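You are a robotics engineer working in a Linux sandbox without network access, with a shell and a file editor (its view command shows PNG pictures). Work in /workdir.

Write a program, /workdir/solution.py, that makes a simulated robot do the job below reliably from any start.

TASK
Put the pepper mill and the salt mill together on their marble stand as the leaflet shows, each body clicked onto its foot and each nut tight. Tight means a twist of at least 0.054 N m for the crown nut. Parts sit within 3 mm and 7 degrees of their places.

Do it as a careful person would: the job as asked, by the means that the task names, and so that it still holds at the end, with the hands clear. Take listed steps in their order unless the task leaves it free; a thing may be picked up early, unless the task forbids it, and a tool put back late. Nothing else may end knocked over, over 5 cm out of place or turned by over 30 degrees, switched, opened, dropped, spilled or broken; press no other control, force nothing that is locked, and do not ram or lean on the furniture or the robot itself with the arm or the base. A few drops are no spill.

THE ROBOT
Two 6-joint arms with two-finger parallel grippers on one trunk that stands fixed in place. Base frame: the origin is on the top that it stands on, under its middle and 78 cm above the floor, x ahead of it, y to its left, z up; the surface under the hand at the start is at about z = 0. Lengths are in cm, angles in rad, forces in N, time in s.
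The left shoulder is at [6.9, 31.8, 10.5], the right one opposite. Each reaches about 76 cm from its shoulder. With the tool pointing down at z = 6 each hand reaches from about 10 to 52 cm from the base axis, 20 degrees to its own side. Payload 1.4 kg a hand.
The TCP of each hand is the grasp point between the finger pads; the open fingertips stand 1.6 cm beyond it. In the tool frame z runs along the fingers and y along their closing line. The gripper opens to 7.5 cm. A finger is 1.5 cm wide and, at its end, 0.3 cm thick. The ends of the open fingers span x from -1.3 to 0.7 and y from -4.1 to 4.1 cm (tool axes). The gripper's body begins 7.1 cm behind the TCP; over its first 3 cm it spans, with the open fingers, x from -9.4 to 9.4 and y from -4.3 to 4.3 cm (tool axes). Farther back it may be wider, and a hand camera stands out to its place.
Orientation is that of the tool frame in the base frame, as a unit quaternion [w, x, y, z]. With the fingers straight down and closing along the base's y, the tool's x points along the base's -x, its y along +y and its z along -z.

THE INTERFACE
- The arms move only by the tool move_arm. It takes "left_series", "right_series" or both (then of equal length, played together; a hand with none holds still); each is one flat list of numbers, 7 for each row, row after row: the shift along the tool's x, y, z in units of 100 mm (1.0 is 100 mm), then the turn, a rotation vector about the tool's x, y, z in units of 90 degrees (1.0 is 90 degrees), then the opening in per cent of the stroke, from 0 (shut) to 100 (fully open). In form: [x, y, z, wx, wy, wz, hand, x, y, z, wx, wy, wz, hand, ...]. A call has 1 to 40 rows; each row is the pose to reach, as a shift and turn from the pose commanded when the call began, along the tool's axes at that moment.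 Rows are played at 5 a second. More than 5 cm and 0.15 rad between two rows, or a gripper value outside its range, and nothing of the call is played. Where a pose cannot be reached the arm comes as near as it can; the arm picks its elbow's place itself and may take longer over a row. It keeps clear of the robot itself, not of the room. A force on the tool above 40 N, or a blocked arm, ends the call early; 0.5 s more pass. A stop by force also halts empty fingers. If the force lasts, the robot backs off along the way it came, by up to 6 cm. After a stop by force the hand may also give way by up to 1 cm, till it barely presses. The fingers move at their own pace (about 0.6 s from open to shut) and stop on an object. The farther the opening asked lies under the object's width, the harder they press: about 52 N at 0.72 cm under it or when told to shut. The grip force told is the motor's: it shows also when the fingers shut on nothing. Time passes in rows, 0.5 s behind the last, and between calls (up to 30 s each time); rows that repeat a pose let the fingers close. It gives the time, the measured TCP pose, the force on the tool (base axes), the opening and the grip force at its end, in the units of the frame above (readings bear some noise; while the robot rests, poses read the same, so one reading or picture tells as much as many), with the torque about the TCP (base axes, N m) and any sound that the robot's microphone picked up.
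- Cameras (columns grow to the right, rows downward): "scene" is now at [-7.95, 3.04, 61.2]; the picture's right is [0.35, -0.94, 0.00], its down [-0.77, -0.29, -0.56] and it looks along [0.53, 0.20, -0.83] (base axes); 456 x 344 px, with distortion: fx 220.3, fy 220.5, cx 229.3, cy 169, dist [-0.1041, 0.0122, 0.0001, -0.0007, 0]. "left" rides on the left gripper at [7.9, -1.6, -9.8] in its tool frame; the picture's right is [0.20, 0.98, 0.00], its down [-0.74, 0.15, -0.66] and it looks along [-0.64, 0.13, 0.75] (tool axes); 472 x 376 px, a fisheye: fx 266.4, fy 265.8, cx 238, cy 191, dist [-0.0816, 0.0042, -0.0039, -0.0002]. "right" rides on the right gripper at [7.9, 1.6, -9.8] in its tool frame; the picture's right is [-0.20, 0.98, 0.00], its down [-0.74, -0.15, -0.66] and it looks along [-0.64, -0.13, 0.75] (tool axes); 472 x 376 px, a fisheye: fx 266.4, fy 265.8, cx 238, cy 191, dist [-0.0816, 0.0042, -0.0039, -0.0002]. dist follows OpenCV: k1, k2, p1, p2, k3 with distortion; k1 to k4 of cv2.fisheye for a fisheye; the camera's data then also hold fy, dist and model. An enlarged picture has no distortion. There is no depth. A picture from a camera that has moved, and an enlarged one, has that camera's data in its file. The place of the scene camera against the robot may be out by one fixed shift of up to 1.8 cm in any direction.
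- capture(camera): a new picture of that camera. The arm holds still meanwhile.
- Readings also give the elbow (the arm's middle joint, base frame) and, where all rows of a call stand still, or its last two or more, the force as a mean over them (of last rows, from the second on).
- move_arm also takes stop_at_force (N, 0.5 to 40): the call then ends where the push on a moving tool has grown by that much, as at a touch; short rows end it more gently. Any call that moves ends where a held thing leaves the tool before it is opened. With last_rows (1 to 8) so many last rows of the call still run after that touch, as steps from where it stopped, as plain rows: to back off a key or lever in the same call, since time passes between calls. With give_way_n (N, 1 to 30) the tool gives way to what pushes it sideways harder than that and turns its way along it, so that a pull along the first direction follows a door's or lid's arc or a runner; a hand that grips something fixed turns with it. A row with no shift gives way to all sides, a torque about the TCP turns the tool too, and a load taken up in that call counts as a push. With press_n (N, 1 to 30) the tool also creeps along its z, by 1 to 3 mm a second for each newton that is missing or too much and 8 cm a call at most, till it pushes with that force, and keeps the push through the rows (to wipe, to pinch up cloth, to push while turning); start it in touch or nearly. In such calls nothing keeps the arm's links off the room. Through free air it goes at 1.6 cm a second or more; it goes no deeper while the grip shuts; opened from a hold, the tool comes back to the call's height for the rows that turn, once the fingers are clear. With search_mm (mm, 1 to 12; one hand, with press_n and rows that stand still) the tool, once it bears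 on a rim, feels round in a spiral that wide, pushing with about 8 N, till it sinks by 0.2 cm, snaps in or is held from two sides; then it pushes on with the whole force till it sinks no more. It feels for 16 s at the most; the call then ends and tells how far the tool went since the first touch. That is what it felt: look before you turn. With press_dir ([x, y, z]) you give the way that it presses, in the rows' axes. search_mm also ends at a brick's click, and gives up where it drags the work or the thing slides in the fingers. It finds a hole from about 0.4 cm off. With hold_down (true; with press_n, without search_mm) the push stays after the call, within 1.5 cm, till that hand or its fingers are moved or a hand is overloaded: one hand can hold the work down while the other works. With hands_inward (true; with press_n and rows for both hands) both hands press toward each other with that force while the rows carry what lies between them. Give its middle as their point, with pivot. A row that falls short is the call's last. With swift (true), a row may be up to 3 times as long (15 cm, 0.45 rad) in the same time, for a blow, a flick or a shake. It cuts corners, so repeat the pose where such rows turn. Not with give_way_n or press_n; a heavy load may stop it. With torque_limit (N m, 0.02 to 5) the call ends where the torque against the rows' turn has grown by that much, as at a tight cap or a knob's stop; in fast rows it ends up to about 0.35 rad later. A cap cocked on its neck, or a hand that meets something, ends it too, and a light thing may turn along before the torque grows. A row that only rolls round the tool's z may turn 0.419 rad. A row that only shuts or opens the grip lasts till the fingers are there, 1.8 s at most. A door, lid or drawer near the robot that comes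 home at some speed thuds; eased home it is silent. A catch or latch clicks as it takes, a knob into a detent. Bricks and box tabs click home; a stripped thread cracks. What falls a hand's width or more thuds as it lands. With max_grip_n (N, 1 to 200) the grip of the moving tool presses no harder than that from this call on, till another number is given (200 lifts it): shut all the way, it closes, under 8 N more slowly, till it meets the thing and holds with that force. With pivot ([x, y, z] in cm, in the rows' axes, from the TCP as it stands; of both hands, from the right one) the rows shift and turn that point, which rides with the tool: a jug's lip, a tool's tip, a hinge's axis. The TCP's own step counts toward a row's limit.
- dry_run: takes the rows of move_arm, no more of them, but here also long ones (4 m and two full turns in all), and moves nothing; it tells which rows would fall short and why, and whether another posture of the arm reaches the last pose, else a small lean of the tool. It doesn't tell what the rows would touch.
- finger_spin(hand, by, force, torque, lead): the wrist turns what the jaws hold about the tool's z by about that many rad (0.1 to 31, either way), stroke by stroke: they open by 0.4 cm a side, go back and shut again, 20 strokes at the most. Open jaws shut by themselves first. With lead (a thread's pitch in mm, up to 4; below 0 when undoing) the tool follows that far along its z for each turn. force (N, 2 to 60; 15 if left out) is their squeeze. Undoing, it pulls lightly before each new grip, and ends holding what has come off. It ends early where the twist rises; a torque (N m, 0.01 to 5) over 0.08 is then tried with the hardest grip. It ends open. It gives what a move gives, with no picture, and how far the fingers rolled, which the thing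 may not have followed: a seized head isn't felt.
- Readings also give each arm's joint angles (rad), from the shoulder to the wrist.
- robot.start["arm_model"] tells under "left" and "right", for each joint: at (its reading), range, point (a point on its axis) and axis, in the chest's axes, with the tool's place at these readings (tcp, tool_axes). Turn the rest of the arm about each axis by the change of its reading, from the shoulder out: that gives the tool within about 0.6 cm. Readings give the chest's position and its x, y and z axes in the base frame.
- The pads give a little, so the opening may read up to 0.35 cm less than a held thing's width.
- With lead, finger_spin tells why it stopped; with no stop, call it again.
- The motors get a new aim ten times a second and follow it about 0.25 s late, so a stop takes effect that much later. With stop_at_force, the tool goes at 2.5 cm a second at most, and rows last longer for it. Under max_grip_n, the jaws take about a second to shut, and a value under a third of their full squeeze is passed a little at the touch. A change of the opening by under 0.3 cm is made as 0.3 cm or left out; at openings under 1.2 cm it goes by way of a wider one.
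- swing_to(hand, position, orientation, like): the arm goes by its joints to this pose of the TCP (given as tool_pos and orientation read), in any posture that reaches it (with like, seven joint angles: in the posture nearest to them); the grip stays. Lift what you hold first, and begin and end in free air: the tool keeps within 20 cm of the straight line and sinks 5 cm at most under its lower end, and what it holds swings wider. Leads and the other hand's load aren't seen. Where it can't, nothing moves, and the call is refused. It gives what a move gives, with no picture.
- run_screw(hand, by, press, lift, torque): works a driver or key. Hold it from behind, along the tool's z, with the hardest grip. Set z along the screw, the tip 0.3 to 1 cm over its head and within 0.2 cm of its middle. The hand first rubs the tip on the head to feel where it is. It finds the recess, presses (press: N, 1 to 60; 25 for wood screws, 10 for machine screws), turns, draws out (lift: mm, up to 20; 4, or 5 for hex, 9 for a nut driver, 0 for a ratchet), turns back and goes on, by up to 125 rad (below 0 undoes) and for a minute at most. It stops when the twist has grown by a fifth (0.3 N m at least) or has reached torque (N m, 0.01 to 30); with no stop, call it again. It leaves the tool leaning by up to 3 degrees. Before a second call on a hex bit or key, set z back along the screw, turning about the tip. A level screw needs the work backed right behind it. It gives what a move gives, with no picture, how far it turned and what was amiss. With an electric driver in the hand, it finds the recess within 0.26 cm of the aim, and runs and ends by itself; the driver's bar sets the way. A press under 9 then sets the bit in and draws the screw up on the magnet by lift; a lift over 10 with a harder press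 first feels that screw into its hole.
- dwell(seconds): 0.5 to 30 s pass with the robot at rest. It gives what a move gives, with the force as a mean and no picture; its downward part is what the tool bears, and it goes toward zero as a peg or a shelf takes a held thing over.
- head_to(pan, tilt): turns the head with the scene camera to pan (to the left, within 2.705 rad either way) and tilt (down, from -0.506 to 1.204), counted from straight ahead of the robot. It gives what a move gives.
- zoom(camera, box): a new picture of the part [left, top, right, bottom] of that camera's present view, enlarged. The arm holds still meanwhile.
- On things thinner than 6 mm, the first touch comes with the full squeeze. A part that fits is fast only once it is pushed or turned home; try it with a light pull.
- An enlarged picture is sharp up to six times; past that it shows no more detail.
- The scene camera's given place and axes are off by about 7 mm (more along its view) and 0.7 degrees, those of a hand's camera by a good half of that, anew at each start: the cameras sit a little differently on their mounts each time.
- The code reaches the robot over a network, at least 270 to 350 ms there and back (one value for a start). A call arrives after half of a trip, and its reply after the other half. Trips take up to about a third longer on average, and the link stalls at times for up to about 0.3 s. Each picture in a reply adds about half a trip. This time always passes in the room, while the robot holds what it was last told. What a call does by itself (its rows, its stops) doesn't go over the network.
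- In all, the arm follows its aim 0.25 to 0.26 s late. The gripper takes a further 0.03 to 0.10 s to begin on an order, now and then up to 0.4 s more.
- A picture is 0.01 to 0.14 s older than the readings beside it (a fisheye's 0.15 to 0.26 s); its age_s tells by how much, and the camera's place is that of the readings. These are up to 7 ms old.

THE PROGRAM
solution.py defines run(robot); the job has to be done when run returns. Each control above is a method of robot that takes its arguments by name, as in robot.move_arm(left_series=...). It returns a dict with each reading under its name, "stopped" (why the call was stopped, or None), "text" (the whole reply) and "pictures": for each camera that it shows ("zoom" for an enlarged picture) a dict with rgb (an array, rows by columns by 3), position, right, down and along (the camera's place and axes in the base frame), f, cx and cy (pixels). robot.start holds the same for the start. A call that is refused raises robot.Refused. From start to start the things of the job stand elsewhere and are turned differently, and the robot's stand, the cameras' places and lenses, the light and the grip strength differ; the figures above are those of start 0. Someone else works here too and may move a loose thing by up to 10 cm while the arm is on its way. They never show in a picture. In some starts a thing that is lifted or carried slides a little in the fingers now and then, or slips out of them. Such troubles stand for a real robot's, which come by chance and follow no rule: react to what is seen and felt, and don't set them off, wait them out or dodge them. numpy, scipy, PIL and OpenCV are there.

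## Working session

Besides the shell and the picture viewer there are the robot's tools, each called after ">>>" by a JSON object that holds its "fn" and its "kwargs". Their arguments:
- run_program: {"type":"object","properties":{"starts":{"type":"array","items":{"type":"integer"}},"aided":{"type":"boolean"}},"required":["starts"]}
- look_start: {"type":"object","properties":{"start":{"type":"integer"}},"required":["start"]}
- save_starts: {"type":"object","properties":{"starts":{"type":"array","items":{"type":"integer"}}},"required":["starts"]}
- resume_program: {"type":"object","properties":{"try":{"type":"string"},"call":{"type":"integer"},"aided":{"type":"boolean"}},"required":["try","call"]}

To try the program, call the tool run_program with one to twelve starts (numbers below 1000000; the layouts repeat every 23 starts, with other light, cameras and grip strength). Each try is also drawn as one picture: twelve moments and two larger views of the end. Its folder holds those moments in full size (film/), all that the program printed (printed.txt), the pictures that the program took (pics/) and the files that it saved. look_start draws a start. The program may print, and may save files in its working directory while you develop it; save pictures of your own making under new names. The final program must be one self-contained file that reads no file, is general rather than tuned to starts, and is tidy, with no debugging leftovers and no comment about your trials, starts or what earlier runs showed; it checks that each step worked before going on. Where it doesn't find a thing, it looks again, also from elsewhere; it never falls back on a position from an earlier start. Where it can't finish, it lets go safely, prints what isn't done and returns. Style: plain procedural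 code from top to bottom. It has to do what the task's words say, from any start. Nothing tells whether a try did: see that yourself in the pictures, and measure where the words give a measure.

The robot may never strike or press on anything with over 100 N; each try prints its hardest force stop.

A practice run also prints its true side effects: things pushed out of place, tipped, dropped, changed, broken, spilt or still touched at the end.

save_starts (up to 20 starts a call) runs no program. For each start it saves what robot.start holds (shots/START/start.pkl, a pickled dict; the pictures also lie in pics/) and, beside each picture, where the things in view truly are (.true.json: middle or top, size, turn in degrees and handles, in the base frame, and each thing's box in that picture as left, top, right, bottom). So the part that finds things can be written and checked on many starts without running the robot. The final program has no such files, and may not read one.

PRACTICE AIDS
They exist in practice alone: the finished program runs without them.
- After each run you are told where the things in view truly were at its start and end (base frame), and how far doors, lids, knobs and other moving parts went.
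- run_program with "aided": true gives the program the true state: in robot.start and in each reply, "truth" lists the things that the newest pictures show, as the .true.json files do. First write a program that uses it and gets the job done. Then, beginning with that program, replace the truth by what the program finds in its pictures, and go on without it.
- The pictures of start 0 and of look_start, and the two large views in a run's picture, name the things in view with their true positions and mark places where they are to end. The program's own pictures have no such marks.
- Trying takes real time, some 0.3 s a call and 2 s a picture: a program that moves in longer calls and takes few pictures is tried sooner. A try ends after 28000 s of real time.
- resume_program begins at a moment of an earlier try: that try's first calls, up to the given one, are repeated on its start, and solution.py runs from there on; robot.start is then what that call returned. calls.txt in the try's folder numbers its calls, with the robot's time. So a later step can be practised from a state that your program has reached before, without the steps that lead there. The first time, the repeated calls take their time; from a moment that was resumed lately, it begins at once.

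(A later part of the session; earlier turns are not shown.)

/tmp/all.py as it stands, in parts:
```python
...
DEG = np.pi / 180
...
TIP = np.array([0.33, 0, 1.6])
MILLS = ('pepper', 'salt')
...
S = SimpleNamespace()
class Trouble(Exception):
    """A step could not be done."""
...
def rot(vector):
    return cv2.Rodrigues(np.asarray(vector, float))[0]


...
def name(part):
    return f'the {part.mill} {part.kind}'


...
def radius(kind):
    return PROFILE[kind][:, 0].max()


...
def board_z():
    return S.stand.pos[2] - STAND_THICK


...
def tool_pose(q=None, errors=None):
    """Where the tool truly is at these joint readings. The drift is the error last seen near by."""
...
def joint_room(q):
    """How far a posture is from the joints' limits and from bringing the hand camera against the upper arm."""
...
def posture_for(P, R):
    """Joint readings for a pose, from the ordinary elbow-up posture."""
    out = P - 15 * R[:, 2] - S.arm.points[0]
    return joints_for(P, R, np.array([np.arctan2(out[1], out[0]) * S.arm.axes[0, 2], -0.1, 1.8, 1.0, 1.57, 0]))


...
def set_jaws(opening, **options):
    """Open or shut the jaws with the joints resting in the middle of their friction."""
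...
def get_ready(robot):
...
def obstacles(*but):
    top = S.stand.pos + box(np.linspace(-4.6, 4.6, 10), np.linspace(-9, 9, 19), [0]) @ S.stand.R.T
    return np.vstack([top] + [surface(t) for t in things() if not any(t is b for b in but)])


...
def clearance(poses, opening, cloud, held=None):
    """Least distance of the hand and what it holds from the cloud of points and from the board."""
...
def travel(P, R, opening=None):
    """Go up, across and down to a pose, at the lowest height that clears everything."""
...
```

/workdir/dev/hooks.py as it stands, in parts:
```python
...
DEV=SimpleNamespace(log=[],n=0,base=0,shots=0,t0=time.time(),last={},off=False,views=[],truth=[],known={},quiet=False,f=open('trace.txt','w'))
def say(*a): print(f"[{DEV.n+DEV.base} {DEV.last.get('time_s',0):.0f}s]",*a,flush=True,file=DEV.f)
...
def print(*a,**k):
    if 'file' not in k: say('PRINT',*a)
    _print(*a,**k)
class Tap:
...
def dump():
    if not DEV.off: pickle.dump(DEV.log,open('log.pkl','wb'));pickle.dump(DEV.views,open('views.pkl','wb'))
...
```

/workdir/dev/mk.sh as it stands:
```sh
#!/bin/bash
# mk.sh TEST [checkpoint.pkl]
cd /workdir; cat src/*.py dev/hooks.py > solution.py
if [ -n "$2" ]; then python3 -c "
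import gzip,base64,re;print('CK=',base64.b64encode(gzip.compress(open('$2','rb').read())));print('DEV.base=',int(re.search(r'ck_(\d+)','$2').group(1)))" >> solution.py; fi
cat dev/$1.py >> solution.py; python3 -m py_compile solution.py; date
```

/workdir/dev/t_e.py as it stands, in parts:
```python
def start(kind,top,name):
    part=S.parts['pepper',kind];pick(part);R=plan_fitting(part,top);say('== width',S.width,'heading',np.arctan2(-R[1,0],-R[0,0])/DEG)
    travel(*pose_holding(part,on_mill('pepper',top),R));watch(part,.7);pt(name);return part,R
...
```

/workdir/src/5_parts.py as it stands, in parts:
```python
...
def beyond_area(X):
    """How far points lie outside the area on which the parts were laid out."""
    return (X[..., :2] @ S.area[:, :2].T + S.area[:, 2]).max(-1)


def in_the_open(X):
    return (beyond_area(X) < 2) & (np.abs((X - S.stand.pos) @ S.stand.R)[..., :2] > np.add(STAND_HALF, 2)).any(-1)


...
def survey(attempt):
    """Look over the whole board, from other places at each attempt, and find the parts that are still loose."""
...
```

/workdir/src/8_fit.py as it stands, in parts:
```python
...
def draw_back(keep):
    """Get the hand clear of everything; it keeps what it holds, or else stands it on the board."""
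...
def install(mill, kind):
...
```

```bash
cd /workdir && ls old/ old/src_026 && diff <(cat old/src_026/*.py) <(cat src/*.py)
```

```text
old/:
src_021
src_022
src_025
src_026
src_027

old/src_026:
1_base.py
2_arm.py
3_sight.py
4_survey.py
5_parts.py
6_moves.py
7_pick.py
8_fit.py
116a117,129
> def lying(part):
>     return lean(part) > 60 * DEG
> 
> 
> def core(part):
>     """The middle of a part; of a shaft, the middle of its cone."""
>     return on_axis(part, 2 if part.kind == 'shaft' else height(part.kind) / 2)
> 
> 
> def turned_about(part, pivot, turn):
>     return copy(part, pos=pivot + rot(turn) @ (part.pos - pivot), R=rot(turn) @ part.R)
> 
> 
874c887
<     S.robot, S.parts, S.holders, S.held = robot, {}, [], None
---
>     S.robot, S.parts, S.holders, S.held, S.area = robot, {}, {}, None, None
912a926
>     below = thing('place', np.r_[core(part)[:2], board_z()])
914c928
<         around = colours_at(cam, circle(part, footprint(part.kind) + 0.6, 0), others + [part])
---
>         around = colours_at(cam, circle(below, footprint(part.kind) + 0.6, 0), others + [part])
939,943c953,958
< def with_holder(part):
<     """A part on the board together with what it stands in."""
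<     if part.kind != 'shaft':
<         return [part]
<     return [part, thing('holder', np.r_[on_axis(part, 1.2)[:2], board_z()])]
---
> def in_holder(part):
>     return part.kind == 'shaft' and not lying(part)
> 
> 
> def holder_under(shaft):
>     return thing('holder', np.r_[on_axis(shaft, 1.2)[:2], board_z()])
949c964
<     centres = on_axis(part, min(height(part.kind) / 2, 2)) + shifts
---
>     centres, pieces = core(part) + shifts, [part, holder_under(part)] if in_holder(part) else [part]
955,956c970,971
<             edges = np.vstack([outline(cam, piece, with_holder(part), 3, False) for piece in with_holder(part)])
<             edges = edges[edges[:, 2] < board_z() + 5] if part.kind == 'shaft' else edges
---
>             edges = np.vstack([outline(cam, piece, pieces, 3, False) for piece in pieces])
>             edges = edges[(edges[:, :3] - part.pos) @ part.R[:, 2] < 5] if part.kind == 'shaft' else edges
970,971c985,1001
< def candidates(cams, tiles, kind, others):
<     """Places on the board that look like this kind of part, the likeliest first."""
---
> def beyond_area(X):
>     """How far points lie outside the area on which the parts were laid out."""
>     return (X[..., :2] @ S.area[:, :2].T + S.area[:, 2]).max(-1)
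> 
> 
> def in_the_open(X):
>     return (beyond_area(X) < 2) & (np.abs((X - S.stand.pos) @ S.stand.R)[..., :2] > np.add(STAND_HALF, 2)).any(-1)
> 
> 
> def on_its_side(kind, place, yaw):
>     """A part lying on the board with its top end toward yaw; its own y axis is level."""
>     part = thing(kind, np.zeros(3), rot(UP * yaw) @ rot([0, (94 if kind == 'shaft' else 90) * DEG, 0]))
>     return copy(part, pos=place + radius(kind) * UP - core(part))
> 
> 
> def candidates(cams, tiles, kind, others, fallen=False):
>     """Things on the board that look like this kind of part, upright or else fallen; the likeliest first."""
975c1005,1011
<         scores = seen_score(cams, thing(kind, tile), [], shifts, grain) * has_room(tile + shifts, kind, others)
---
>         guesses, free = [thing(kind, tile)], has_room(tile + shifts, kind, others)
>         if fallen:
>             guesses = [on_its_side(kind, tile, yaw) for yaw in np.arange(0, 360, 15) * DEG]
>             free &= in_the_open(tile + shifts)
>         if not free.any():
>             continue
>         scores = free * np.array([seen_score(cams, guess, [], shifts, grain) for guess in guesses])
977,979c1013,1015
<             best = scores.argmax()
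<             found.append((scores[best], tile + shifts[best]))
<             scores[flat_distance(shifts, shifts[best]) < 1.5] = 0
---
>             which, best = np.unravel_index(scores.argmax(), scores.shape)
>             found.append(copy(guesses[which], pos=guesses[which].pos + shifts[best], score=scores.max()))
>             scores[:, flat_distance(shifts, shifts[best]) < 1.5] = 0
981,982c1017,1018
<     for score, pos in sorted(found, key=lambda f: -f[0]):
<         if score < 0.12 or len(parts) > 9:
---
>     for part in sorted(found, key=lambda p: -p.score):
>         if part.score < 0.12 or len(parts) > 9:
984c1020,1021
<         part = thing(kind, pos)
---
>         if any(flat_distance(core(part), core(other)) < 1.5 for other in parts):
>             continue
989,990c1026,1027
<             part.pos, part.score = pos + shifts[scores.argmax()], scores.max() * min(1, ground / 0.7)
<             parts.append(part)
---
>             part.pos, part.score = part.pos + shifts[scores.argmax()], scores.max() * min(1, ground / 0.7)
>             parts.append(copy(part, fitted=False, clicked=False, fitting=None))
996c1033
<     leans, pivot = grid(reach, reach / 14), on_axis(shaft, 1.0)
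---
>     leans, pivot = grid(reach, reach / 14) @ shaft.R.T, on_axis(shaft, 1.0)
1008,1019c1045,1073
< def study_shaft(shaft):
<     """Look at a shaft from two sides, since it may lean in its holder."""
<     holder, cams = shaft.holder, []
<     for turn in np.array([-30, 30]) * np.sign(bearing(shaft.pos) - bearing(tool_pose()[0])) * DEG:
<         heading = bearing(shaft.pos) + turn
<         glide(*raised(shaft.pos + rot(UP * heading) @ [-9, 0, 0], tool_axes(heading, 23 * DEG), 23))
<         cam = look([shaft.pos, on_axis(shaft, 14)], 3.5)
<         cam.pos = cam.pos - best_shift([cam], [holder, thing('cone', shaft.pos)], things(shaft), 1.8, cam.R)[0]
<         cams.append(cam)
<     find_lean(cams, shaft, things(), 0.28)
<     refine(cams, [shaft, holder], [slack([shaft], on_axis(shaft, 1), 0.05, [.05, .05, 0]),
<                                    *[slack([cam], shaft.pos, 0.2) for cam in cams]], things(), WIDE[3:])
---
> def board_view(heading):
>     """A pose from which the hand camera sees the board down to its near edge."""
>     return lookout(heading, 16, 22.5, 21 * DEG)
> 
> 
> def study(part):
>     """Look closely at what seems to be a part from two sides, and tell how it leans or which way it lies."""
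>     cams, middle = [], core(part)
>     others = [t for t in things(part) if flat_distance(t.pos, part.pos) > 1]
>     for turn in np.array([-30, 30]) * np.sign(bearing(middle) - bearing(tool_pose()[0])) * DEG:
>         heading = bearing(middle) + turn
>         if flat_distance(middle, S.arm.points[0]) > 21:
>             glide(*raised(middle + rot(UP * heading) @ [-9, 0, 0], tool_axes(heading, 23 * DEG), 23))
>         else:
>             glide(*board_view(bearing(middle) - turn / 2))
>         cams.append(look([part.pos, on_axis(part, height(part.kind))], 3.5))
>     if lying(part) and part.kind != 'shaft':
>         best = max((turned_about(part, middle, UP * turn) for turn in np.arange(0, 360, 10) * DEG),
>                    key=lambda guess: sum(best_shift([cam], [guess], others, 1.8, cam.R)[1] for cam in cams))
>         part.pos, part.R = best.pos, best.R
>     holder = [holder_under(part)] if in_holder(part) else []
>     mark = thing('cone', part.pos, part.R) if part.kind == 'shaft' else part
>     for cam in cams:
>         cam.pos = cam.pos - best_shift([cam], holder + [mark], others, 1.8, cam.R)[0]
>     if part.kind == 'shaft':
>         find_lean(cams, part, others, 0.28)
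>     askew = np.array([.05, .05, 0]) * (part.kind == 'shaft' or lying(part))
>     refine(cams, [part] + holder, [slack([part], on_axis(part, 1), 0.05, askew, part.R),
>                                    *[slack([cam], part.pos, 0.2) for cam in cams]], others, WIDE[3:])
1024c1078
<     return [t for t in [*S.parts.values(), *S.holders] if t is not but and t is not S.held]
---
>     return [t for t in [*S.parts.values(), *S.holders.values()] if t is not but and t is not S.held]
1054,1055c1108,1109
<     for turn in np.arange(-48, 61, 18) + (0, 9, -5, 4, -9, 6)[attempt]:
<         (glide if cams else travel)(*lookout(bearing(S.stand.pos) + turn * DEG, 16, 22.5, 21 * DEG))
---
>     for turn in np.arange(-48, 61, 18) + (0, 9, -5, 4, -9, 6, -3, -7)[attempt]:
>         (glide if cams else travel)(*board_view(bearing(S.stand.pos) + turn * DEG))
1060,1061c1114,1115
<     S.parts = {key: part for key, part in S.parts.items() if part.fitted}
<     S.holders = [part.holder for part in S.parts.values() if part.kind == 'shaft']
---
>     S.parts, holders = {key: part for key, part in S.parts.items() if part.fitted}, S.holders
>     S.holders = {mill: holders[mill] for mill in holders if (mill, 'shaft') in S.parts}
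1069,1070c1123
<                 part.mill, part.fitted, part.clicked, part.fitting = mills[0], False, False, None
<                 S.parts[part.mill, kind] = part
---
>                 S.parts[mills[0], kind] = copy(part, mill=mills[0])
1072,1074c1125,1128
<                     part.holder = with_holder(part)[1]
<                     S.holders.append(part.holder)
<     S.area = half_spaces(np.array([t.pos[:2] for t in things()] + [S.stand.pos[:2] + k for k in np.eye(2)]))
---
>                     S.holders[mills[0]] = holder_under(part)
>     S.holders = {**holders, **S.holders}
>     if S.area is None:
>         S.area = half_spaces(np.array([t.pos[:2] for t in things()] + [S.stand.pos[:2] + k for k in np.eye(2)]))
1076c1130,1131
<         study_shaft(shaft)
---
>         study(shaft)
>     return cams, tiles
1078a1134,1155
> def suspects(mill, kind, chosen, cams, tiles):
>     """What may be a part: what the survey has chosen, then other upright things, then fallen ones."""
>     yield from chosen
>     for fallen in (False,) if kind in ('foot', 'head') else (False, True):
>         found = candidates(cams, tiles, kind, things() + ([] if fallen else chosen), fallen)
>         yield from [copy(part, mill=mill) for part in found if mill in mills_for(kind, part.colour)][:2 + 2 * fallen]
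> 
> 
> def single_out(mill, kind, attempt):
>     """Survey the board anew and study the suspects till one is clearly the part; odd attempts favour upright ones."""
>     cams, tiles = survey(attempt)
>     chosen, studied = [S.parts.pop((mill, kind))] if (mill, kind) in S.parts else [], []
>     for part in suspects(mill, kind, chosen, cams, tiles):
>         study(part)
>         studied.append(part)
>         if part.support > 0.87:
>             break
>     for part in sorted(studied, key=lambda p: 0.1 * (attempt % 2) * lying(p) - p.support)[:1]:
>         if part.support > 0.5:
>             S.parts[mill, kind] = part
>             if in_holder(part):
>                 S.holders[mill] = holder_under(part)
1102d1178
<     rear = np.vstack(pieces[4:])
1106c1182
<     pieces, gap = [half_spaces(piece) for piece in pieces], np.inf
---
>     rear, pieces, gap = np.vstack(pieces[4:]), [half_spaces(piece) for piece in pieces], np.inf
1202a1279,1286
> # With this tilt against its axis a fallen part can be taken straight to its mill.
> LOW_TILT = 58 * DEG
> 
> 
> def grip_point(part):
>     """Where the fingertips go: to a part's axis, or a little under it if the part lies on its side."""
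>     grip = GRIP[part.kind]
>     return on_axis(part, grip.h) - lying(part) * np.clip(grip.width / 3, 0.45, 0.8) * UP
1206,1207c1290,1292
<     R = swing(UP, part.R[:, 2]) @ tool_axes(heading, tilt)
<     return on_axis(part, GRIP[part.kind].h) - R @ TIP, R
---
>     """The heading and the tilt count in the part's own frame."""
>     R = part.R @ tool_axes(heading, tilt)
>     return grip_point(part) - R @ TIP, R
1211c1296
<     """Just above the part, or just before a shaft."""
---
>     """Just above the part, or just before a standing shaft."""
1213c1298
<     if part.kind == 'shaft':
---
>     if in_holder(part):
1215c1300
<     return P + UP * (height(part.kind) - GRIP[part.kind].h + 1.3), R
---
>     return P + UP * (radius(part.kind) + 2 if lying(part) else height(part.kind) - GRIP[part.kind].h + 1.3), R
1220,1221c1305
<     palm = P + box((-9.5, 1.3), (-5.5, 5.5), [-7]) @ R.T
<     return max(0, (palm[:, :2] @ S.area[:, :2].T + S.area[:, 2]).max() - 5)
---
>     return max(0, beyond_area(P + box((-9.5, 1.3), (-5.5, 5.5), [-7]) @ R.T).max() - 5)
1235c1319,1328
< def plan_grasp(part):
---
> def ways_to_grip(part):
>     """Headings and tilts, each with its drawback."""
>     if lying(part):
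>         return ([(0, LOW_TILT, 0)] + [(0, tilt, 1.3) for tilt in np.arange(75, 126, 10) * DEG]
>                 + [(np.pi, tilt, 1.3) for tilt in np.arange(-105, -54, 10) * DEG])
>     return [(bearing(part.pos) + turn, tilt * DEG, 0.3 * (abs(turn) + rank))
>             for rank, tilt in enumerate(GRIP[part.kind].tilts) for turn in np.arange(-84, 85, 12) * DEG]
> 
> 
> def plan_grasp(part, ways):
1237,1250c1330,1341
<     grip, cloud, plans = GRIP[part.kind], obstacles(part), []
<     for rank, tilt in enumerate(np.array(grip.tilts) * DEG):
<         for turn in np.arange(-84, 85, 12) * DEG:
<             heading = bearing(part.pos) + turn
<             hover, (P, R) = hover_pose(part, heading, tilt), grasp_pose(part, heading, tilt)
<             poses = [hover, ((hover[0] + P) / 2, R), (P, R), (P + 3 * UP, R)]
<             room = min(joint_room(posture_for(*pose)) for pose in poses)
<             if room > 0.04:
<                 gap = clearance(poses, grip.opening, cloud)
<                 view = share_seen(hover[0] + R @ S.mount.pos, part, things(part))
<                 merit = min(gap, 2.2) + 5 * min(room, 0.2) + view - 0.3 * (abs(turn) + rank + overhang(P, R))
<                 if part.kind == 'shaft':
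<                     merit += max(heading_merit(part.mill, heading + k) for k in np.arange(-2, 3) * np.pi / 2)
<                 plans.append((merit - 10 * (gap < 0.2), heading, tilt))
---
>     cloud, plans = obstacles(part), []
>     for heading, tilt, drawback in ways:
>         hover, (P, R) = hover_pose(part, heading, tilt), grasp_pose(part, heading, tilt)
>         poses = [hover, ((hover[0] + P) / 2, R), (P, R), (P + 3 * UP, R)]
>         room = min(joint_room(posture_for(*pose)) for pose in poses)
>         if room > 0.04:
>             gap = clearance(poses, GRIP[part.kind].opening, cloud)
>             view = share_seen(hover[0] + R @ S.mount.pos, part, things(part))
>             merit = min(gap, 2.2) + 5 * min(room, 0.2) + view - 0.3 * overhang(P, R) - drawback
>             if in_holder(part):
>                 merit += max(heading_merit(part.mill, heading + k) for k in np.arange(-2, 3) * np.pi / 2)
>             plans.append((merit - 10 * (gap < 0.2), heading, tilt))
1260,1264c1351,1357
<         both = [part, part.holder]
<         shift = best_shift([cam], both, things(), reach, np.eye(3), 0.2)[0]
<         part.pos, part.holder.pos = part.pos + shift, part.holder.pos + shift
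<         find_lean([cam], part, things(), 0.04)
<         refine([cam], both, [slack([part], on_axis(part, 1), 0.05, [.02, .02, 0]),
---
>         both = [part, S.holders[part.mill]] if in_holder(part) else [part]
>         marks = both if in_holder(part) else [thing('cone', part.pos, part.R)]
>         shift = best_shift([cam], marks, things(part), reach, np.eye(3), 0.2)[0]
>         for item in both:
>             item.pos = item.pos + shift
>         find_lean([cam], part, things(), 0.1 if lying(part) else 0.04)
>         refine([cam], both, [slack([part], on_axis(part, 1), 0.05, [.02, .02, 0], part.R),
1267,1269c1360,1364
<         snap([cam], part, things(), reach, depth=reach * (0.6 if part.kind in WOODEN else 0.25))
<         refine([cam], [part], [slack([part], part.pos, 0.3)], things())
<     if part.support < (0.65 if part.kind == 'shaft' else 0.58):
---
>         # A fallen spring's ragged outline does not tell its distance, so it is kept on the board.
>         rise = np.array([1, 1, not (part.kind == 'spring' and lying(part))])
>         snap([cam], part, things(), reach, depth=reach * rise[2] * (0.6 if part.kind in WOODEN else 0.25))
>         refine([cam], [part], [slack([part], core(part), 0.3 * rise, 0.08 * lying(part) * UP)], things())
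>     if part.support < (0.65 if part.kind == 'shaft' else 0.4 if lying(part) else 0.58):
1285c1380,1382
<     return 0.6 * GRIP[part.kind].width < S.width < GRIP[part.kind].width + 0.6
---
>     """Whether the jaws have stopped on the part; their pads give a little."""
>     width = GRIP[part.kind].width
>     return abs(S.width + 0.1 - width) < 0.2 + 0.18 * width
1290c1387
<     return on_axis(part, GRIP[part.kind].h) - P - R @ TIP
---
>     return grip_point(part) - P - R @ TIP
1295d1391
<     grip = GRIP[part.kind]
1303,1304c1399,1400
<     if np.linalg.norm(miss_below(on_axis(part, grip.h), TIP)) > 0.14:
<         trim(on_axis(part, grip.h), TIP, 0.14)
---
>     if np.linalg.norm(miss_below(grip_point(part), TIP)) > 0.14:
>         trim(grip_point(part), TIP, 0.14)
1307c1403
<     set_jaws(0, max_grip_n=grip.force)
---
>     set_jaws(0, max_grip_n=GRIP[part.kind].force)
1315,1316c1411,1413
< def pick(part):
<     heading, tilt = plan_grasp(part)
---
> def pick(part, ways):
>     """Take a part from the board in one of these ways. Tells whether the hold is fit for putting it on its mill."""
>     heading, tilt = plan_grasp(part, ways)
1322,1323c1419,1421
<     part.home = part.pos, R
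<     move((P + 3.5 * part.R[:, 2], R), step=1.2)
---
>     part.home = part.pos, R, part.R[:, 2] if lying(part) else UP
>     move((P + 3.5 * (UP if lying(part) else part.R[:, 2]), R), step=1.2)
>     return 0 < tilt <= LOW_TILT
1354,1356c1452,1454
< def pose_holding(part, pos, R):
<     """The tool pose nearest to R that has the held part upright with its lower end at pos."""
<     R = swing(R @ part.hold[1][:, 2], UP) @ R
---
> def pose_holding(part, pos, R, axis=UP):
>     """The tool pose nearest to R that has the held part along the axis with its lower end at pos."""
>     R = swing(R @ part.hold[1][:, 2], axis) @ R
1422,1423c1520
<         turn = rot(axes[:, 1] * angle * DEG)
<         guess = copy(part, pos=grip + turn @ (part.pos - grip), R=turn @ part.R)
---
>         guess = turned_about(part, grip, axes[:, 1] * angle * DEG)
1648a1746,1755
> def take_again(part):
>     """Grip a part that was left on its mill unfinished."""
>     heading, tilt, part.fitting = part.fitting, GRIP[part.kind].tilts[0] * DEG, None
>     suppose_at(part, LEVEL[part.kind])
>     travel(*backed_off(*grasp_pose(part, heading, tilt)), GRIP[part.kind].opening)
>     watch(part, 0.8)
>     move(grasp_pose(part, heading, tilt), step=1.5)
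>     grasp(part, heading, tilt, watch)
> 
> 
1652,1655c1759,1760
<     R, gates = tool_pose()[1], GATES[part.kind][-1:]
<     if not over_mill(part) or level_of(part) > ROD_TOP:
<         R, gates = plan_fitting(part), GATES[part.kind]
<         travel(*pose_holding(part, on_mill(part.mill, arrival_level(part)), R))
---
>     arrived = over_mill(part) and level_of(part) < ROD_TOP
>     R = tool_pose()[1] if arrived else plan_fitting(part)
1656a1762,1763
>     if not arrived:
>         travel(*pose_holding(part, on_mill(part.mill, arrival_level(part)), R))
1658,1659c1765,1772
<     for gate in [] if made_fast(part) else gates:
<         pass_gate(part, R, *gate)
---
>     if not made_fast(part):
>         for gate in GATES[part.kind][-1:] if arrived else GATES[part.kind]:
>             pass_gate(part, R, *gate)
>     if part.kind == 'body' and R[2, 2] > -np.cos(50 * DEG):
>         # With the hand this flat, the wrist is too soft to push the body home.
>         let_go(part)
>         take_again(part)
>         return put_on(part)
1680c1793
<     """Stand the held part where it came from."""
---
>     """Put the held part down at its home on the board."""
1687a1801,1821
> def lay_ready(part):
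>     """Lay a fallen part down on free ground, turned such that it can be taken with a low tilt."""
>     cloud, plans = obstacles(), []
>     places = np.r_[S.stand.pos[:2], board_z()] + grid(24, 3)
>     usable = in_the_open(places) & (beyond_area(places) < 0) & (flat_distance(places, S.arm.points[0]) > 23)
>     for place in places[usable]:
>         for yaw in np.arange(0, 360, 20) * DEG:
>             laid = on_its_side(part.kind, place, yaw)
>             laid.pos += (place - grip_point(laid)) * [1, 1, 0]
>             home = laid.pos, laid.R @ part.hold[1].T, laid.R[:, 2]
>             poses = [grasp_pose(laid, 0, LOW_TILT), hover_pose(laid, 0, LOW_TILT), pose_holding(part, *home)]
>             if all(joint_room(posture_for(*pose)) > 0.15 for pose in poses):
>                 around = min(np.linalg.norm(cloud - point, axis=1).min() for point in surface(laid)[::5])
>                 if around > 1.2 and clearance(poses, GRIP[part.kind].opening, cloud) > 0.8:
>                     plans.append((min(around, 5) - overhang(*poses[0]) - 0.05 * flat_distance(place, part.pos), home))
>     if not plans:
>         raise Trouble(f'there is no free ground for {name(part)}')
>     part.home = max(plans, key=lambda plan: plan[0])[1]
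>     set_back(part)
> 
> 
1700,1709d1833
< def take_again(part):
<     """Grip a part that was left on its mill unfinished."""
<     heading, tilt, part.fitting = part.fitting, GRIP[part.kind].tilts[0] * DEG, None
<     suppose_at(part, LEVEL[part.kind])
<     travel(*backed_off(*grasp_pose(part, heading, tilt)), GRIP[part.kind].opening)
<     watch(part, 0.8)
<     move(grasp_pose(part, heading, tilt), step=1.5)
<     grasp(part, heading, tilt, watch)
< 
< 
1715c1839,1841
<     if attempt or not part:
---
>     if attempt:
>         single_out(mill, kind, attempt)
>     elif not part:
1719c1845,1848
<     pick(S.parts[mill, kind])
---
>     part = S.parts[mill, kind]
>     if not pick(part, ways_to_grip(part)):
>         lay_ready(part)
>         pick(part, [(0, LOW_TILT, 0)])
1723c1852
<     for attempt in range(6):
---
>     for attempt in range(8):
```

```bash
cd /workdir && cat > dev/t_mix.py <<'E'

def run(robot):
    tap=Tap(robot)
    try:
        get_ready(tap)
        rng=np.random.default_rng(int(robot.start['pictures']['scene']['rgb'].sum())%100000+7)
        _put=put_on;_so=single_out
        def limited(mill,kind,attempt):
            if attempt>4: raise KeyError('giveup')
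            return _so(mill,kind,attempt)
        globals()['single_out']=limited
        def topple(part):
            globals()['put_on']=_put
            P,R=tool_pose();cloud=obstacles()
            for _ in range(200):
                a=rng.uniform(0,6.3);R1=rot(np.array([np.cos(a),np.sin(a),0])*rng.uniform(55,70)*DEG)@R
                X=np.r_[P[:2]+rng.uniform(-5,5,2),board_z()+radius(part.kind)+2.5]
                P1=X-R1@TIP
                if beyond_area(X)<0 and in_the_open(X) and joint_room(posture_for(P1,R1))>.1 and clearance([(P1,R1)],S.width+1,cloud,part)>.7:
                    travel(P1,R1);break
            S.held=None;set_jaws(min(S.width+1.4,7.5))
            raise Trouble('TOPPLED '+name(part))
        mill=str(rng.choice(MILLS));moved=str(rng.choice(['foot','shaft','ring']))
        survey(0)
        for kind in ['foot','shaft','ring','spring','body']:
            if kind in('spring','body'): globals()['put_on']=topple
            if kind==moved:
                _pick=pick
                def nopick(part,ways):
                    globals()['pick']=_pick
                    raise Trouble('MOVED '+name(part))
                globals()['pick']=nopick
            try: install(mill,kind);say('DONE',mill,kind)
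            except (Trouble,KeyError) as t:
                globals()['put_on']=_put
                print('FAILED',kind,repr(t));draw_back(False)
                if kind not in('ring','spring'): break
        draw_back(False)
    except Exception: say(traceback.format_exc());raise
    finally: say('real',round(time.time()-DEV.t0),'cpu',round(time.process_time()));dump()
E
mkdir -p old/src_028 && cp src/*.py old/src_028/ && dev/mk.sh t_mix
```

```text
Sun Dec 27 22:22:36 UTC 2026
```

>>> {"fn": "run_program", "kwargs": {"starts": [54,55,57,58,59,61,62,65], "aided": true}}

```text
start 54: the program ran to its end; ended at 965 s after 349 calls; force stops 0; side effects: none; picture: runs/028_start54/film.png
truly, at the start (base frame, cm): pepper mill foot middle [35.0, 41.2, 4.6], turned -90.0 degrees; silver cone shaft middle [44.5, 33.8, 10.6], turned -90.0 degrees; silver burr ring middle [26.0, 49.7, 4.9], turned -90.0 degrees; mill spring middle [28.5, 43.7, 5.0], turned -90.0 degrees; pepper mill head middle [43.5, 49.4, 5.3], turned -90.0 degrees; salt mill foot middle [26.5, 5.7, 4.6], turned -90.0 degrees; white cone shaft middle [35.7, 5.0, 10.6], turned -90.0 degrees; white burr ring middle [26.5, 14.7, 4.9], turned -90.0 degrees; mill spring middle [28.5, 38.2, 5.0], turned -90.0 degrees; salt mill head middle [35.0, 49.4, 5.3], turned -90.0 degrees; pepper mill body middle [43.5, 41.2, 7.7], turned -90.0 degrees; crown nut middle [23.3, 43.7, 4.4], turned -90.0 degrees; salt mill body middle [43.5, 5.0, 7.7], turned -90.0 degrees; crown nut middle [23.3, 38.2, 4.4], turned -90.0 degrees; butter wrapper middle [38.0, -31.1, 3.1], its own corners [[36.8, -29.0, 3.0], [35.9, -32.3, 3.1], [39.1, -33.2, 3.1], [40.0, -29.9, 3.0]], 100% lying open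; small glass bowl middle [38.1, -30.9, 2.1], turned -90.0 degrees
truly, at the end (base frame, cm): pepper mill foot middle [35.0, 41.2, 4.6], turned -90.0 degrees; silver cone shaft middle [44.5, 33.8, 10.6], turned -90.0 degrees; silver burr ring middle [26.0, 49.7, 4.9], turned -90.0 degrees; mill spring middle [39.5, 15.3, 8.9], turned 169.0 degrees; pepper mill head middle [43.5, 49.4, 5.3], turned -90.0 degrees; salt mill foot middle [39.5, 15.4, 6.6], turned -131.0 degrees; white cone shaft middle [39.5, 15.4, 11.8], turned -90.0 degrees; white burr ring middle [39.5, 15.4, 7.3], turned -48.0 degrees; mill spring middle [30.8, 40.7, 4.2], turned -90.0 degrees; salt mill head middle [35.0, 49.4, 5.3], turned -90.0 degrees; pepper mill body middle [43.5, 41.2, 7.7], turned -90.0 degrees; crown nut middle [23.3, 43.7, 4.4], turned -90.0 degrees; salt mill body middle [36.3, -2.9, 4.3], turned 49.0 degrees; crown nut middle [23.3, 38.2, 4.4], turned -90.0 degrees; butter wrapper middle [38.0, -31.1, 3.1], its own corners [[36.8, -29.0, 3.0], [35.9, -32.3, 3.1], [39.1, -33.2, 3.1], [40.0, -29.9, 3.0]], 100% lying open; small glass bowl middle [38.1, -30.9, 2.1], turned -90.0 degrees
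MOVED the salt shaft; trying again
TOPPLED the salt spring; trying again
the salt body is not where it was; trying again
TOPPLED the salt body; trying again
the salt body was not found; trying again
the salt body was not found; trying again
the salt body is not where it was; trying again
FAILED body KeyError('giveup')

start 55: the program ran to its end; ended at 822 s after 334 calls; force stops 0; side effects: none; picture: runs/028_start55/film.png
truly, at the start (base frame, cm): pepper mill foot middle [35.0, 51.2, 4.6], turned -90.0 degrees; silver cone shaft middle [44.5, 43.8, 10.6], turned -90.0 degrees; silver burr ring middle [26.0, 59.7, 4.9], turned -90.0 degrees; mill spring middle [28.5, 53.7, 5.0], turned -90.0 degrees; pepper mill head middle [43.5, 59.4, 5.3], turned -90.0 degrees; salt mill foot middle [26.5, 15.7, 4.6], turned -90.0 degrees; white cone shaft middle [35.7, 15.0, 10.6], turned -90.0 degrees; white burr ring middle [26.5, 24.7, 4.9], turned -90.0 degrees; mill spring middle [28.5, 48.2, 5.0], turned -90.0 degrees; salt mill head middle [35.0, 59.4, 5.3], turned -90.0 degrees; pepper mill body middle [43.5, 51.2, 7.7], turned -90.0 degrees; crown nut middle [23.3, 53.7, 4.4], turned -90.0 degrees; salt mill body middle [43.5, 15.0, 7.7], turned -90.0 degrees; crown nut middle [23.3, 48.2, 4.4], turned -90.0 degrees; potato piece middle [40.7, -33.4, 3.4], turned -87.0 degrees; potato piece middle [45.7, -33.1, 3.7], turned -82.0 degrees
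truly, at the end (base frame, cm): pepper mill foot middle [35.0, 51.2, 4.6], turned -90.0 degrees; silver cone shaft middle [44.5, 43.8, 10.6], turned -90.0 degrees; silver burr ring middle [26.0, 59.7, 4.9], turned -90.0 degrees; mill spring middle [39.4, 25.3, 8.9], turned -162.0 degrees; pepper mill head middle [43.5, 59.4, 5.3], turned -90.0 degrees; salt mill foot middle [39.5, 25.4, 6.6], turned -108.0 degrees; white cone shaft middle [39.5, 25.4, 11.8], turned -90.0 degrees; mill spring middle [28.1, 44.3, 4.2], turned -84.0 degrees; salt mill head middle [35.0, 59.4, 5.3], turned -90.0 degrees; pepper mill body middle [43.5, 51.2, 7.7], turned -90.0 degrees; crown nut middle [23.3, 53.7, 4.4], turned -90.0 degrees; salt mill body middle [39.5, 25.4, 11.0], turned -123.0 degrees; crown nut middle [23.3, 48.2, 4.4], turned -90.0 degrees; potato piece middle [40.7, -33.4, 3.4], turned -87.0 degrees; potato piece middle [45.7, -33.1, 3.7], turned -82.0 degrees; potato piece middle [43.9, -31.0, 2.3], turned -92.0 degrees
MOVED the salt ring; trying again
TOPPLED the salt spring; trying again
the salt spring is not where it was; trying again
TOPPLED the salt body; trying again

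start 57: the program ran to its end; ended at 1063 s after 362 calls; force stops 0; side effects: none; picture: runs/028_start57/film.png
truly, at the start (base frame, cm): pepper mill foot middle [30.0, 51.2, 4.6], turned -90.0 degrees; silver cone shaft middle [39.5, 43.8, 10.6], turned -89.0 degrees; silver burr ring middle [21.0, 59.7, 4.9], turned -90.0 degrees; mill spring middle [23.5, 53.7, 5.0], turned -90.0 degrees; pepper mill head middle [38.5, 59.4, 5.3], turned -90.0 degrees; salt mill foot middle [21.5, 15.7, 4.6], turned -90.0 degrees; white cone shaft middle [30.7, 15.0, 10.6], turned -90.0 degrees; white burr ring middle [21.5, 24.7, 4.9], turned -90.0 degrees; mill spring middle [23.5, 48.2, 5.0], turned -90.0 degrees; salt mill head middle [30.0, 59.4, 5.3], turned -90.0 degrees; pepper mill body middle [38.5, 51.2, 7.7], turned -90.0 degrees; crown nut middle [18.3, 53.7, 4.4], turned -90.0 degrees; salt mill body middle [38.5, 15.0, 7.7], turned -90.0 degrees; crown nut middle [18.3, 48.2, 4.4], turned -90.0 degrees; small glass bowl middle [42.1, -21.6, 2.1], turned -90.0 degrees; butter wrapper middle [33.0, -21.1, 3.1], its own corners [[31.8, -19.0, 3.0], [30.9, -22.3, 3.1], [34.1, -23.2, 3.1], [35.0, -19.9, 3.0]], 100% lying open
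truly, at the end (base frame, cm): pepper mill foot middle [34.4, 35.0, 6.6], turned -107.0 degrees; silver cone shaft middle [34.5, 35.0, 11.8], turned -90.0 degrees; silver burr ring middle [34.5, 35.0, 7.3], turned 147.0 degrees; mill spring middle [21.2, 58.8, 4.2], turned 30.0 degrees; pepper mill head middle [38.5, 59.4, 5.3], turned -90.0 degrees; salt mill foot middle [21.5, 15.7, 4.6], turned -90.0 degrees; white cone shaft middle [30.7, 15.0, 10.6], turned -90.0 degrees; white burr ring middle [21.5, 24.7, 4.9], turned -90.0 degrees; mill spring middle [34.6, 35.0, 8.9], turned -179.0 degrees; salt mill head middle [30.0, 59.4, 5.3], turned -90.0 degrees; pepper mill body middle [45.4, 53.4, 2.4], turned -179.0 degrees; crown nut middle [18.3, 53.7, 4.4], turned -90.0 degrees; salt mill body middle [38.5, 15.0, 7.7], turned -90.0 degrees; crown nut middle [18.3, 48.2, 4.4], turned -90.0 degrees; small glass bowl middle [42.1, -21.6, 2.1], turned -90.0 degrees; butter wrapper middle [33.0, -21.1, 3.1], its own corners [[31.8, -19.0, 3.0], [30.9, -22.3, 3.1], [34.1, -23.2, 3.1], [35.0, -19.9, 3.0]], 100% lying open
MOVED the pepper ring; trying again
the pepper ring is not where it was; trying again
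TOPPLED the pepper spring; trying again
TOPPLED the pepper body; trying again
the pepper body was not found; trying again
the pepper body was not found; trying again
the pepper body was not found; trying again
the pepper body was not found; trying again
FAILED body KeyError('giveup')

start 58: the program ran to its end; ended at 803 s after 317 calls; force stops 0; side effects: none; picture: runs/028_start58/film.png
truly, at the start (base frame, cm): pepper mill foot middle [30.0, 51.2, 4.6], turned -90.0 degrees; silver cone shaft middle [39.5, 43.8, 10.6], turned -88.0 degrees; silver burr ring middle [21.0, 59.7, 4.9], turned -90.0 degrees; mill spring middle [23.5, 53.7, 5.0], turned -90.0 degrees; pepper mill head middle [38.5, 59.4, 5.3], turned -90.0 degrees; salt mill foot middle [21.5, 15.7, 4.6], turned -90.0 degrees; white cone shaft middle [30.7, 15.0, 10.6], turned -90.0 degrees; white burr ring middle [21.5, 24.7, 4.9], turned -90.0 degrees; mill spring middle [23.5, 48.2, 5.0], turned -90.0 degrees; salt mill head middle [30.0, 59.4, 5.3], turned -90.0 degrees; pepper mill body middle [38.5, 51.2, 7.7], turned -90.0 degrees; crown nut middle [18.3, 53.7, 4.4], turned -90.0 degrees; salt mill body middle [38.5, 15.0, 7.7], turned -90.0 degrees; crown nut middle [18.3, 48.2, 4.4], turned -90.0 degrees; butter wrapper middle [33.0, -21.1, 3.1], its own corners [[31.8, -19.0, 3.0], [30.9, -22.3, 3.1], [34.1, -23.2, 3.1], [35.0, -19.9, 3.0]], 100% lying open; small glass bowl middle [42.1, -21.6, 2.1], turned -90.0 degrees
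truly, at the end (base frame, cm): pepper mill foot middle [34.4, 34.9, 6.6], turned -117.0 degrees; silver cone shaft middle [34.5, 35.0, 11.8], turned -90.0 degrees; silver burr ring middle [34.5, 35.0, 7.3], turned 124.0 degrees; mill spring middle [21.2, 50.3, 4.2], turned 20.0 degrees; pepper mill head middle [38.6, 59.8, 5.3], turned -85.0 degrees; salt mill foot middle [21.5, 15.7, 4.6], turned -90.0 degrees; white cone shaft middle [30.7, 15.0, 10.6], turned -90.0 degrees; white burr ring middle [21.5, 24.7, 4.9], turned -90.0 degrees; mill spring middle [34.4, 35.0, 8.9], turned -180.0 degrees; salt mill head middle [30.0, 59.4, 5.3], turned -90.0 degrees; pepper mill body middle [34.4, 34.9, 11.0], turned -35.0 degrees; crown nut middle [18.3, 53.7, 4.4], turned -90.0 degrees; salt mill body middle [38.5, 15.0, 7.7], turned -90.0 degrees; crown nut middle [18.3, 48.2, 4.4], turned -90.0 degrees; butter wrapper middle [33.0, -21.1, 3.1], its own corners [[31.8, -19.0, 3.0], [30.9, -22.3, 3.1], [34.1, -23.2, 3.1], [35.0, -19.9, 3.0]], 100% lying open; small glass bowl middle [42.1, -21.6, 2.1], turned -90.0 degrees
MOVED the pepper ring; trying again
TOPPLED the pepper spring; trying again
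TOPPLED the pepper body; trying again

start 59: the program ran to its end; ended at 806 s after 320 calls; force stops 0; side effects: none; picture: runs/028_start59/film.png
truly, at the start (base frame, cm): pepper mill foot middle [35.0, 46.2, 4.6], turned -90.0 degrees; silver cone shaft middle [44.5, 40.3, 10.7], turned -90.0 degrees; silver burr ring middle [26.0, 54.7, 4.9], turned -90.0 degrees; mill spring middle [28.5, 48.7, 5.0], turned -90.0 degrees; pepper mill head middle [43.5, 54.4, 5.3], turned -90.0 degrees; salt mill foot middle [26.5, 10.7, 4.6], turned -90.0 degrees; white cone shaft middle [35.7, 10.0, 10.6], turned -90.0 degrees; white burr ring middle [26.5, 19.7, 4.9], turned -90.0 degrees; mill spring middle [28.5, 43.2, 5.0], turned -90.0 degrees; salt mill head middle [35.0, 54.4, 5.3], turned -90.0 degrees; pepper mill body middle [43.5, 46.2, 7.7], turned -90.0 degrees; crown nut middle [23.3, 48.7, 4.4], turned -90.0 degrees; salt mill body middle [43.5, 10.0, 7.7], turned -90.0 degrees; crown nut middle [23.3, 43.2, 4.4], turned -90.0 degrees; butter wrapper middle [38.0, -26.1, 3.1], its own corners [[36.8, -24.0, 3.0], [35.9, -27.3, 3.1], [39.1, -28.2, 3.1], [40.0, -24.9, 3.0]], 100% lying open; small glass bowl middle [38.1, -25.9, 2.1], turned -90.0 degrees
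truly, at the end (base frame, cm): pepper mill foot middle [35.0, 46.2, 4.6], turned -90.0 degrees; silver cone shaft middle [44.5, 38.8, 10.6], turned -92.0 degrees; silver burr ring middle [26.0, 54.7, 4.9], turned -90.0 degrees; mill spring middle [28.5, 48.6, 5.0], turned -98.0 degrees; pepper mill head middle [43.5, 54.4, 5.3], turned -90.0 degrees; salt mill foot middle [39.5, 20.4, 6.6], turned -120.0 degrees; white cone shaft middle [39.5, 20.4, 11.8], turned -90.0 degrees; mill spring middle [39.5, 20.4, 8.9], turned -147.0 degrees; salt mill head middle [35.0, 54.4, 5.3], turned -90.0 degrees; pepper mill body middle [43.5, 46.2, 7.7], turned -90.0 degrees; crown nut middle [23.3, 48.7, 4.4], turned -90.0 degrees; salt mill body middle [39.5, 20.4, 11.0], turned -122.0 degrees; crown nut middle [23.3, 43.2, 4.4], turned -90.0 degrees; butter wrapper middle [38.0, -26.1, 3.1], its own corners [[36.8, -24.0, 3.0], [35.9, -27.3, 3.1], [39.1, -28.2, 3.1], [40.0, -24.9, 3.0]], 100% lying open; small glass bowl middle [38.1, -25.9, 2.1], turned -90.0 degrees; butter piece middle [38.0, -26.3, 1.8]
MOVED the salt foot; trying again
TOPPLED the salt spring; trying again
TOPPLED the salt body; trying again

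start 61: the program ran to its end; ended at 803 s after 329 calls; force stops 0; side effects: none; picture: runs/028_start61/film.png
truly, at the start (base frame, cm): pepper mill foot middle [30.0, 46.2, 4.6], turned -90.0 degrees; silver cone shaft middle [39.5, 40.6, 10.7], turned -87.0 degrees; silver burr ring middle [21.0, 54.7, 4.9], turned -90.0 degrees; mill spring middle [23.5, 48.7, 5.0], turned -90.0 degrees; pepper mill head middle [38.5, 54.4, 5.3], turned -90.0 degrees; salt mill foot middle [21.5, 10.7, 4.6], turned -90.0 degrees; white cone shaft middle [30.7, 10.0, 10.6], turned -90.0 degrees; white burr ring middle [21.5, 19.7, 4.9], turned -90.0 degrees; mill spring middle [23.5, 43.2, 5.0], turned -90.0 degrees; salt mill head middle [30.0, 54.4, 5.3], turned -90.0 degrees; pepper mill body middle [38.5, 46.2, 7.7], turned -90.0 degrees; crown nut middle [18.3, 48.7, 4.4], turned -90.0 degrees; salt mill body middle [38.5, 10.0, 7.7], turned -90.0 degrees; crown nut middle [18.3, 43.2, 4.4], turned -90.0 degrees; pepper mill head middle [50.8, -29.0, 16.0], turned to -0.0 degrees (shut 0.0, open 360.0); small glass bowl middle [42.1, -26.6, 2.1], turned -90.0 degrees
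truly, at the end (base frame, cm): pepper mill foot middle [30.0, 46.2, 4.6], turned -90.0 degrees; silver cone shaft middle [39.5, 38.9, 10.6], turned -88.0 degrees; silver burr ring middle [21.0, 54.7, 4.9], turned -90.0 degrees; mill spring middle [34.5, 20.4, 8.9], turned 163.0 degrees; pepper mill head middle [38.5, 54.4, 5.3], turned -90.0 degrees; salt mill foot middle [34.5, 20.4, 6.6], turned -128.0 degrees; white cone shaft middle [34.5, 20.4, 11.8], turned -90.0 degrees; mill spring middle [19.6, 41.2, 4.2], turned -40.0 degrees; salt mill head middle [30.0, 54.4, 5.3], turned -90.0 degrees; pepper mill body middle [38.5, 46.2, 7.7], turned -90.0 degrees; crown nut middle [18.3, 48.7, 4.4], turned -90.0 degrees; salt mill body middle [34.5, 20.4, 11.0], turned -121.0 degrees; crown nut middle [18.3, 43.2, 4.4], turned -90.0 degrees; pepper mill head middle [50.8, -29.0, 16.0], turned to -0.0 degrees (shut 0.0, open 360.0); small glass bowl middle [42.1, -26.6, 2.1], turned -90.0 degrees; butter wrapper middle [33.0, -26.1, 3.1], its own corners [[31.8, -24.0, 3.0], [30.9, -27.3, 3.1], [34.1, -28.2, 3.1], [35.0, -24.9, 3.0]], 100% lying open
truly, parts that move: pepper mill head turns from 0 (shut) to 360 (open) degrees: -0 at the start, -0 to -0 on the way, -0 at the end
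MOVED the salt shaft; trying again
TOPPLED the salt spring; trying again
there is no room to grip the salt spring; trying again
TOPPLED the salt body; trying again

start 62: the program ran to its end; ended at 713 s after 306 calls; force stops 0; side effects: none; picture: runs/028_start62/film.png
truly, at the start (base frame, cm): pepper mill foot middle [35.0, 51.2, 4.6], turned -90.0 degrees; silver cone shaft middle [44.5, 43.8, 10.6], turned -88.0 degrees; silver burr ring middle [26.0, 59.7, 4.9], turned -90.0 degrees; mill spring middle [28.5, 53.7, 5.0], turned -90.0 degrees; pepper mill head middle [43.5, 59.4, 5.3], turned -90.0 degrees; salt mill foot middle [26.5, 15.7, 4.6], turned -90.0 degrees; white cone shaft middle [35.7, 15.0, 10.6], turned -90.0 degrees; white burr ring middle [26.5, 24.7, 4.9], turned -90.0 degrees; mill spring middle [28.5, 48.2, 5.0], turned -90.0 degrees; salt mill head middle [35.0, 59.4, 5.3], turned -90.0 degrees; pepper mill body middle [43.5, 51.2, 7.7], turned -90.0 degrees; crown nut middle [23.3, 53.7, 4.4], turned -90.0 degrees; salt mill body middle [43.5, 15.0, 7.7], turned -90.0 degrees; crown nut middle [23.3, 48.2, 4.4], turned -90.0 degrees; potato piece middle [40.7, -33.4, 3.4], turned -87.0 degrees; potato piece middle [45.7, -33.1, 3.7], turned -82.0 degrees
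truly, at the end (base frame, cm): pepper mill foot middle [35.0, 51.2, 4.6], turned -90.0 degrees; silver cone shaft middle [44.5, 43.8, 10.6], turned -88.0 degrees; silver burr ring middle [26.0, 59.7, 4.9], turned -90.0 degrees; pepper mill head middle [43.5, 59.4, 5.3], turned -90.0 degrees; salt mill foot middle [39.4, 25.4, 6.6], turned -118.0 degrees; white cone shaft middle [39.5, 25.4, 11.8], turned -90.0 degrees; white burr ring middle [39.5, 25.4, 7.3], turned -33.0 degrees; mill spring middle [32.1, 45.5, 4.2], turned -4.0 degrees; salt mill head middle [35.0, 59.4, 5.3], turned -90.0 degrees; pepper mill body middle [43.5, 51.2, 7.7], turned -90.0 degrees; crown nut middle [23.3, 53.7, 4.4], turned -90.0 degrees; salt mill body middle [39.4, 25.4, 11.0], turned -126.0 degrees; crown nut middle [23.3, 48.2, 4.4], turned -90.0 degrees; potato piece middle [40.7, -33.4, 3.4], turned -87.0 degrees; potato piece middle [45.7, -33.1, 3.7], turned -82.0 degrees; potato piece middle [43.9, -31.0, 2.3], turned -92.0 degrees
MOVED the salt shaft; trying again
TOPPLED the salt spring; trying again
TOPPLED the salt body; trying again

start 65: the program ran to its end; ended at 695 s after 284 calls; force stops 0; side effects: none; picture: runs/028_start65/film.png
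truly, at the start (base frame, cm): pepper mill foot middle [30.0, 46.2, 4.6], turned -90.0 degrees; silver cone shaft middle [39.5, 38.8, 10.6], turned -90.0 degrees; silver burr ring middle [21.0, 54.7, 4.9], turned -90.0 degrees; mill spring middle [23.5, 48.7, 5.0], turned -90.0 degrees; pepper mill head middle [38.5, 54.4, 5.3], turned -90.0 degrees; salt mill foot middle [21.5, 10.7, 4.6], turned -90.0 degrees; white cone shaft middle [30.7, 10.0, 10.6], turned -90.0 degrees; white burr ring middle [21.5, 19.7, 4.9], turned -90.0 degrees; mill spring middle [23.5, 43.2, 5.0], turned -90.0 degrees; salt mill head middle [30.0, 54.4, 5.3], turned -90.0 degrees; pepper mill body middle [38.5, 46.4, 7.7], turned -86.0 degrees; crown nut middle [18.3, 48.7, 4.4], turned -90.0 degrees; salt mill body middle [38.5, 10.0, 7.7], turned -90.0 degrees; crown nut middle [18.3, 43.2, 4.4], turned -90.0 degrees; small glass bowl middle [42.1, -26.6, 2.1], turned -90.0 degrees; pepper mill head middle [50.8, -29.0, 16.0], turned to 0.0 degrees (shut 0.0, open 360.0)
truly, at the end (base frame, cm): pepper mill foot middle [30.0, 46.2, 4.6], turned -90.0 degrees; silver cone shaft middle [41.3, 38.8, 10.7], turned -91.0 degrees; silver burr ring middle [21.0, 54.7, 4.9], turned -90.0 degrees; mill spring middle [34.5, 20.4, 8.9], turned 162.0 degrees; pepper mill head middle [38.5, 54.4, 5.3], turned -90.0 degrees; salt mill foot middle [34.5, 20.4, 6.6], turned -110.0 degrees; white cone shaft middle [34.5, 20.4, 11.8], turned -90.0 degrees; mill spring middle [19.8, 47.0, 4.2], turned -106.0 degrees; salt mill head middle [30.0, 54.4, 5.3], turned -90.0 degrees; pepper mill body middle [38.5, 46.4, 7.7], turned -86.0 degrees; crown nut middle [18.3, 48.7, 4.4], turned -90.0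 degrees; salt mill body middle [34.5, 20.4, 11.0], turned -117.0 degrees; crown nut middle [18.3, 43.2, 4.4], turned -90.0 degrees; small glass bowl middle [42.1, -26.6, 2.1], turned -90.0 degrees; pepper mill head middle [50.8, -29.0, 16.0], turned to 0.0 degrees (shut 0.0, open 360.0); butter wrapper middle [33.0, -26.1, 3.1], its own corners [[31.8, -24.0, 3.0], [30.9, -27.3, 3.1], [34.1, -28.2, 3.1], [35.0, -24.9, 3.0]], 100% lying open
truly, parts that move: pepper mill head turns from 0 (shut) to 360 (open) degrees: 0 at the start, 0 to 0 on the way, 0 at the end
MOVED the salt foot; trying again
TOPPLED the salt spring; trying again
TOPPLED the salt body; trying again
```

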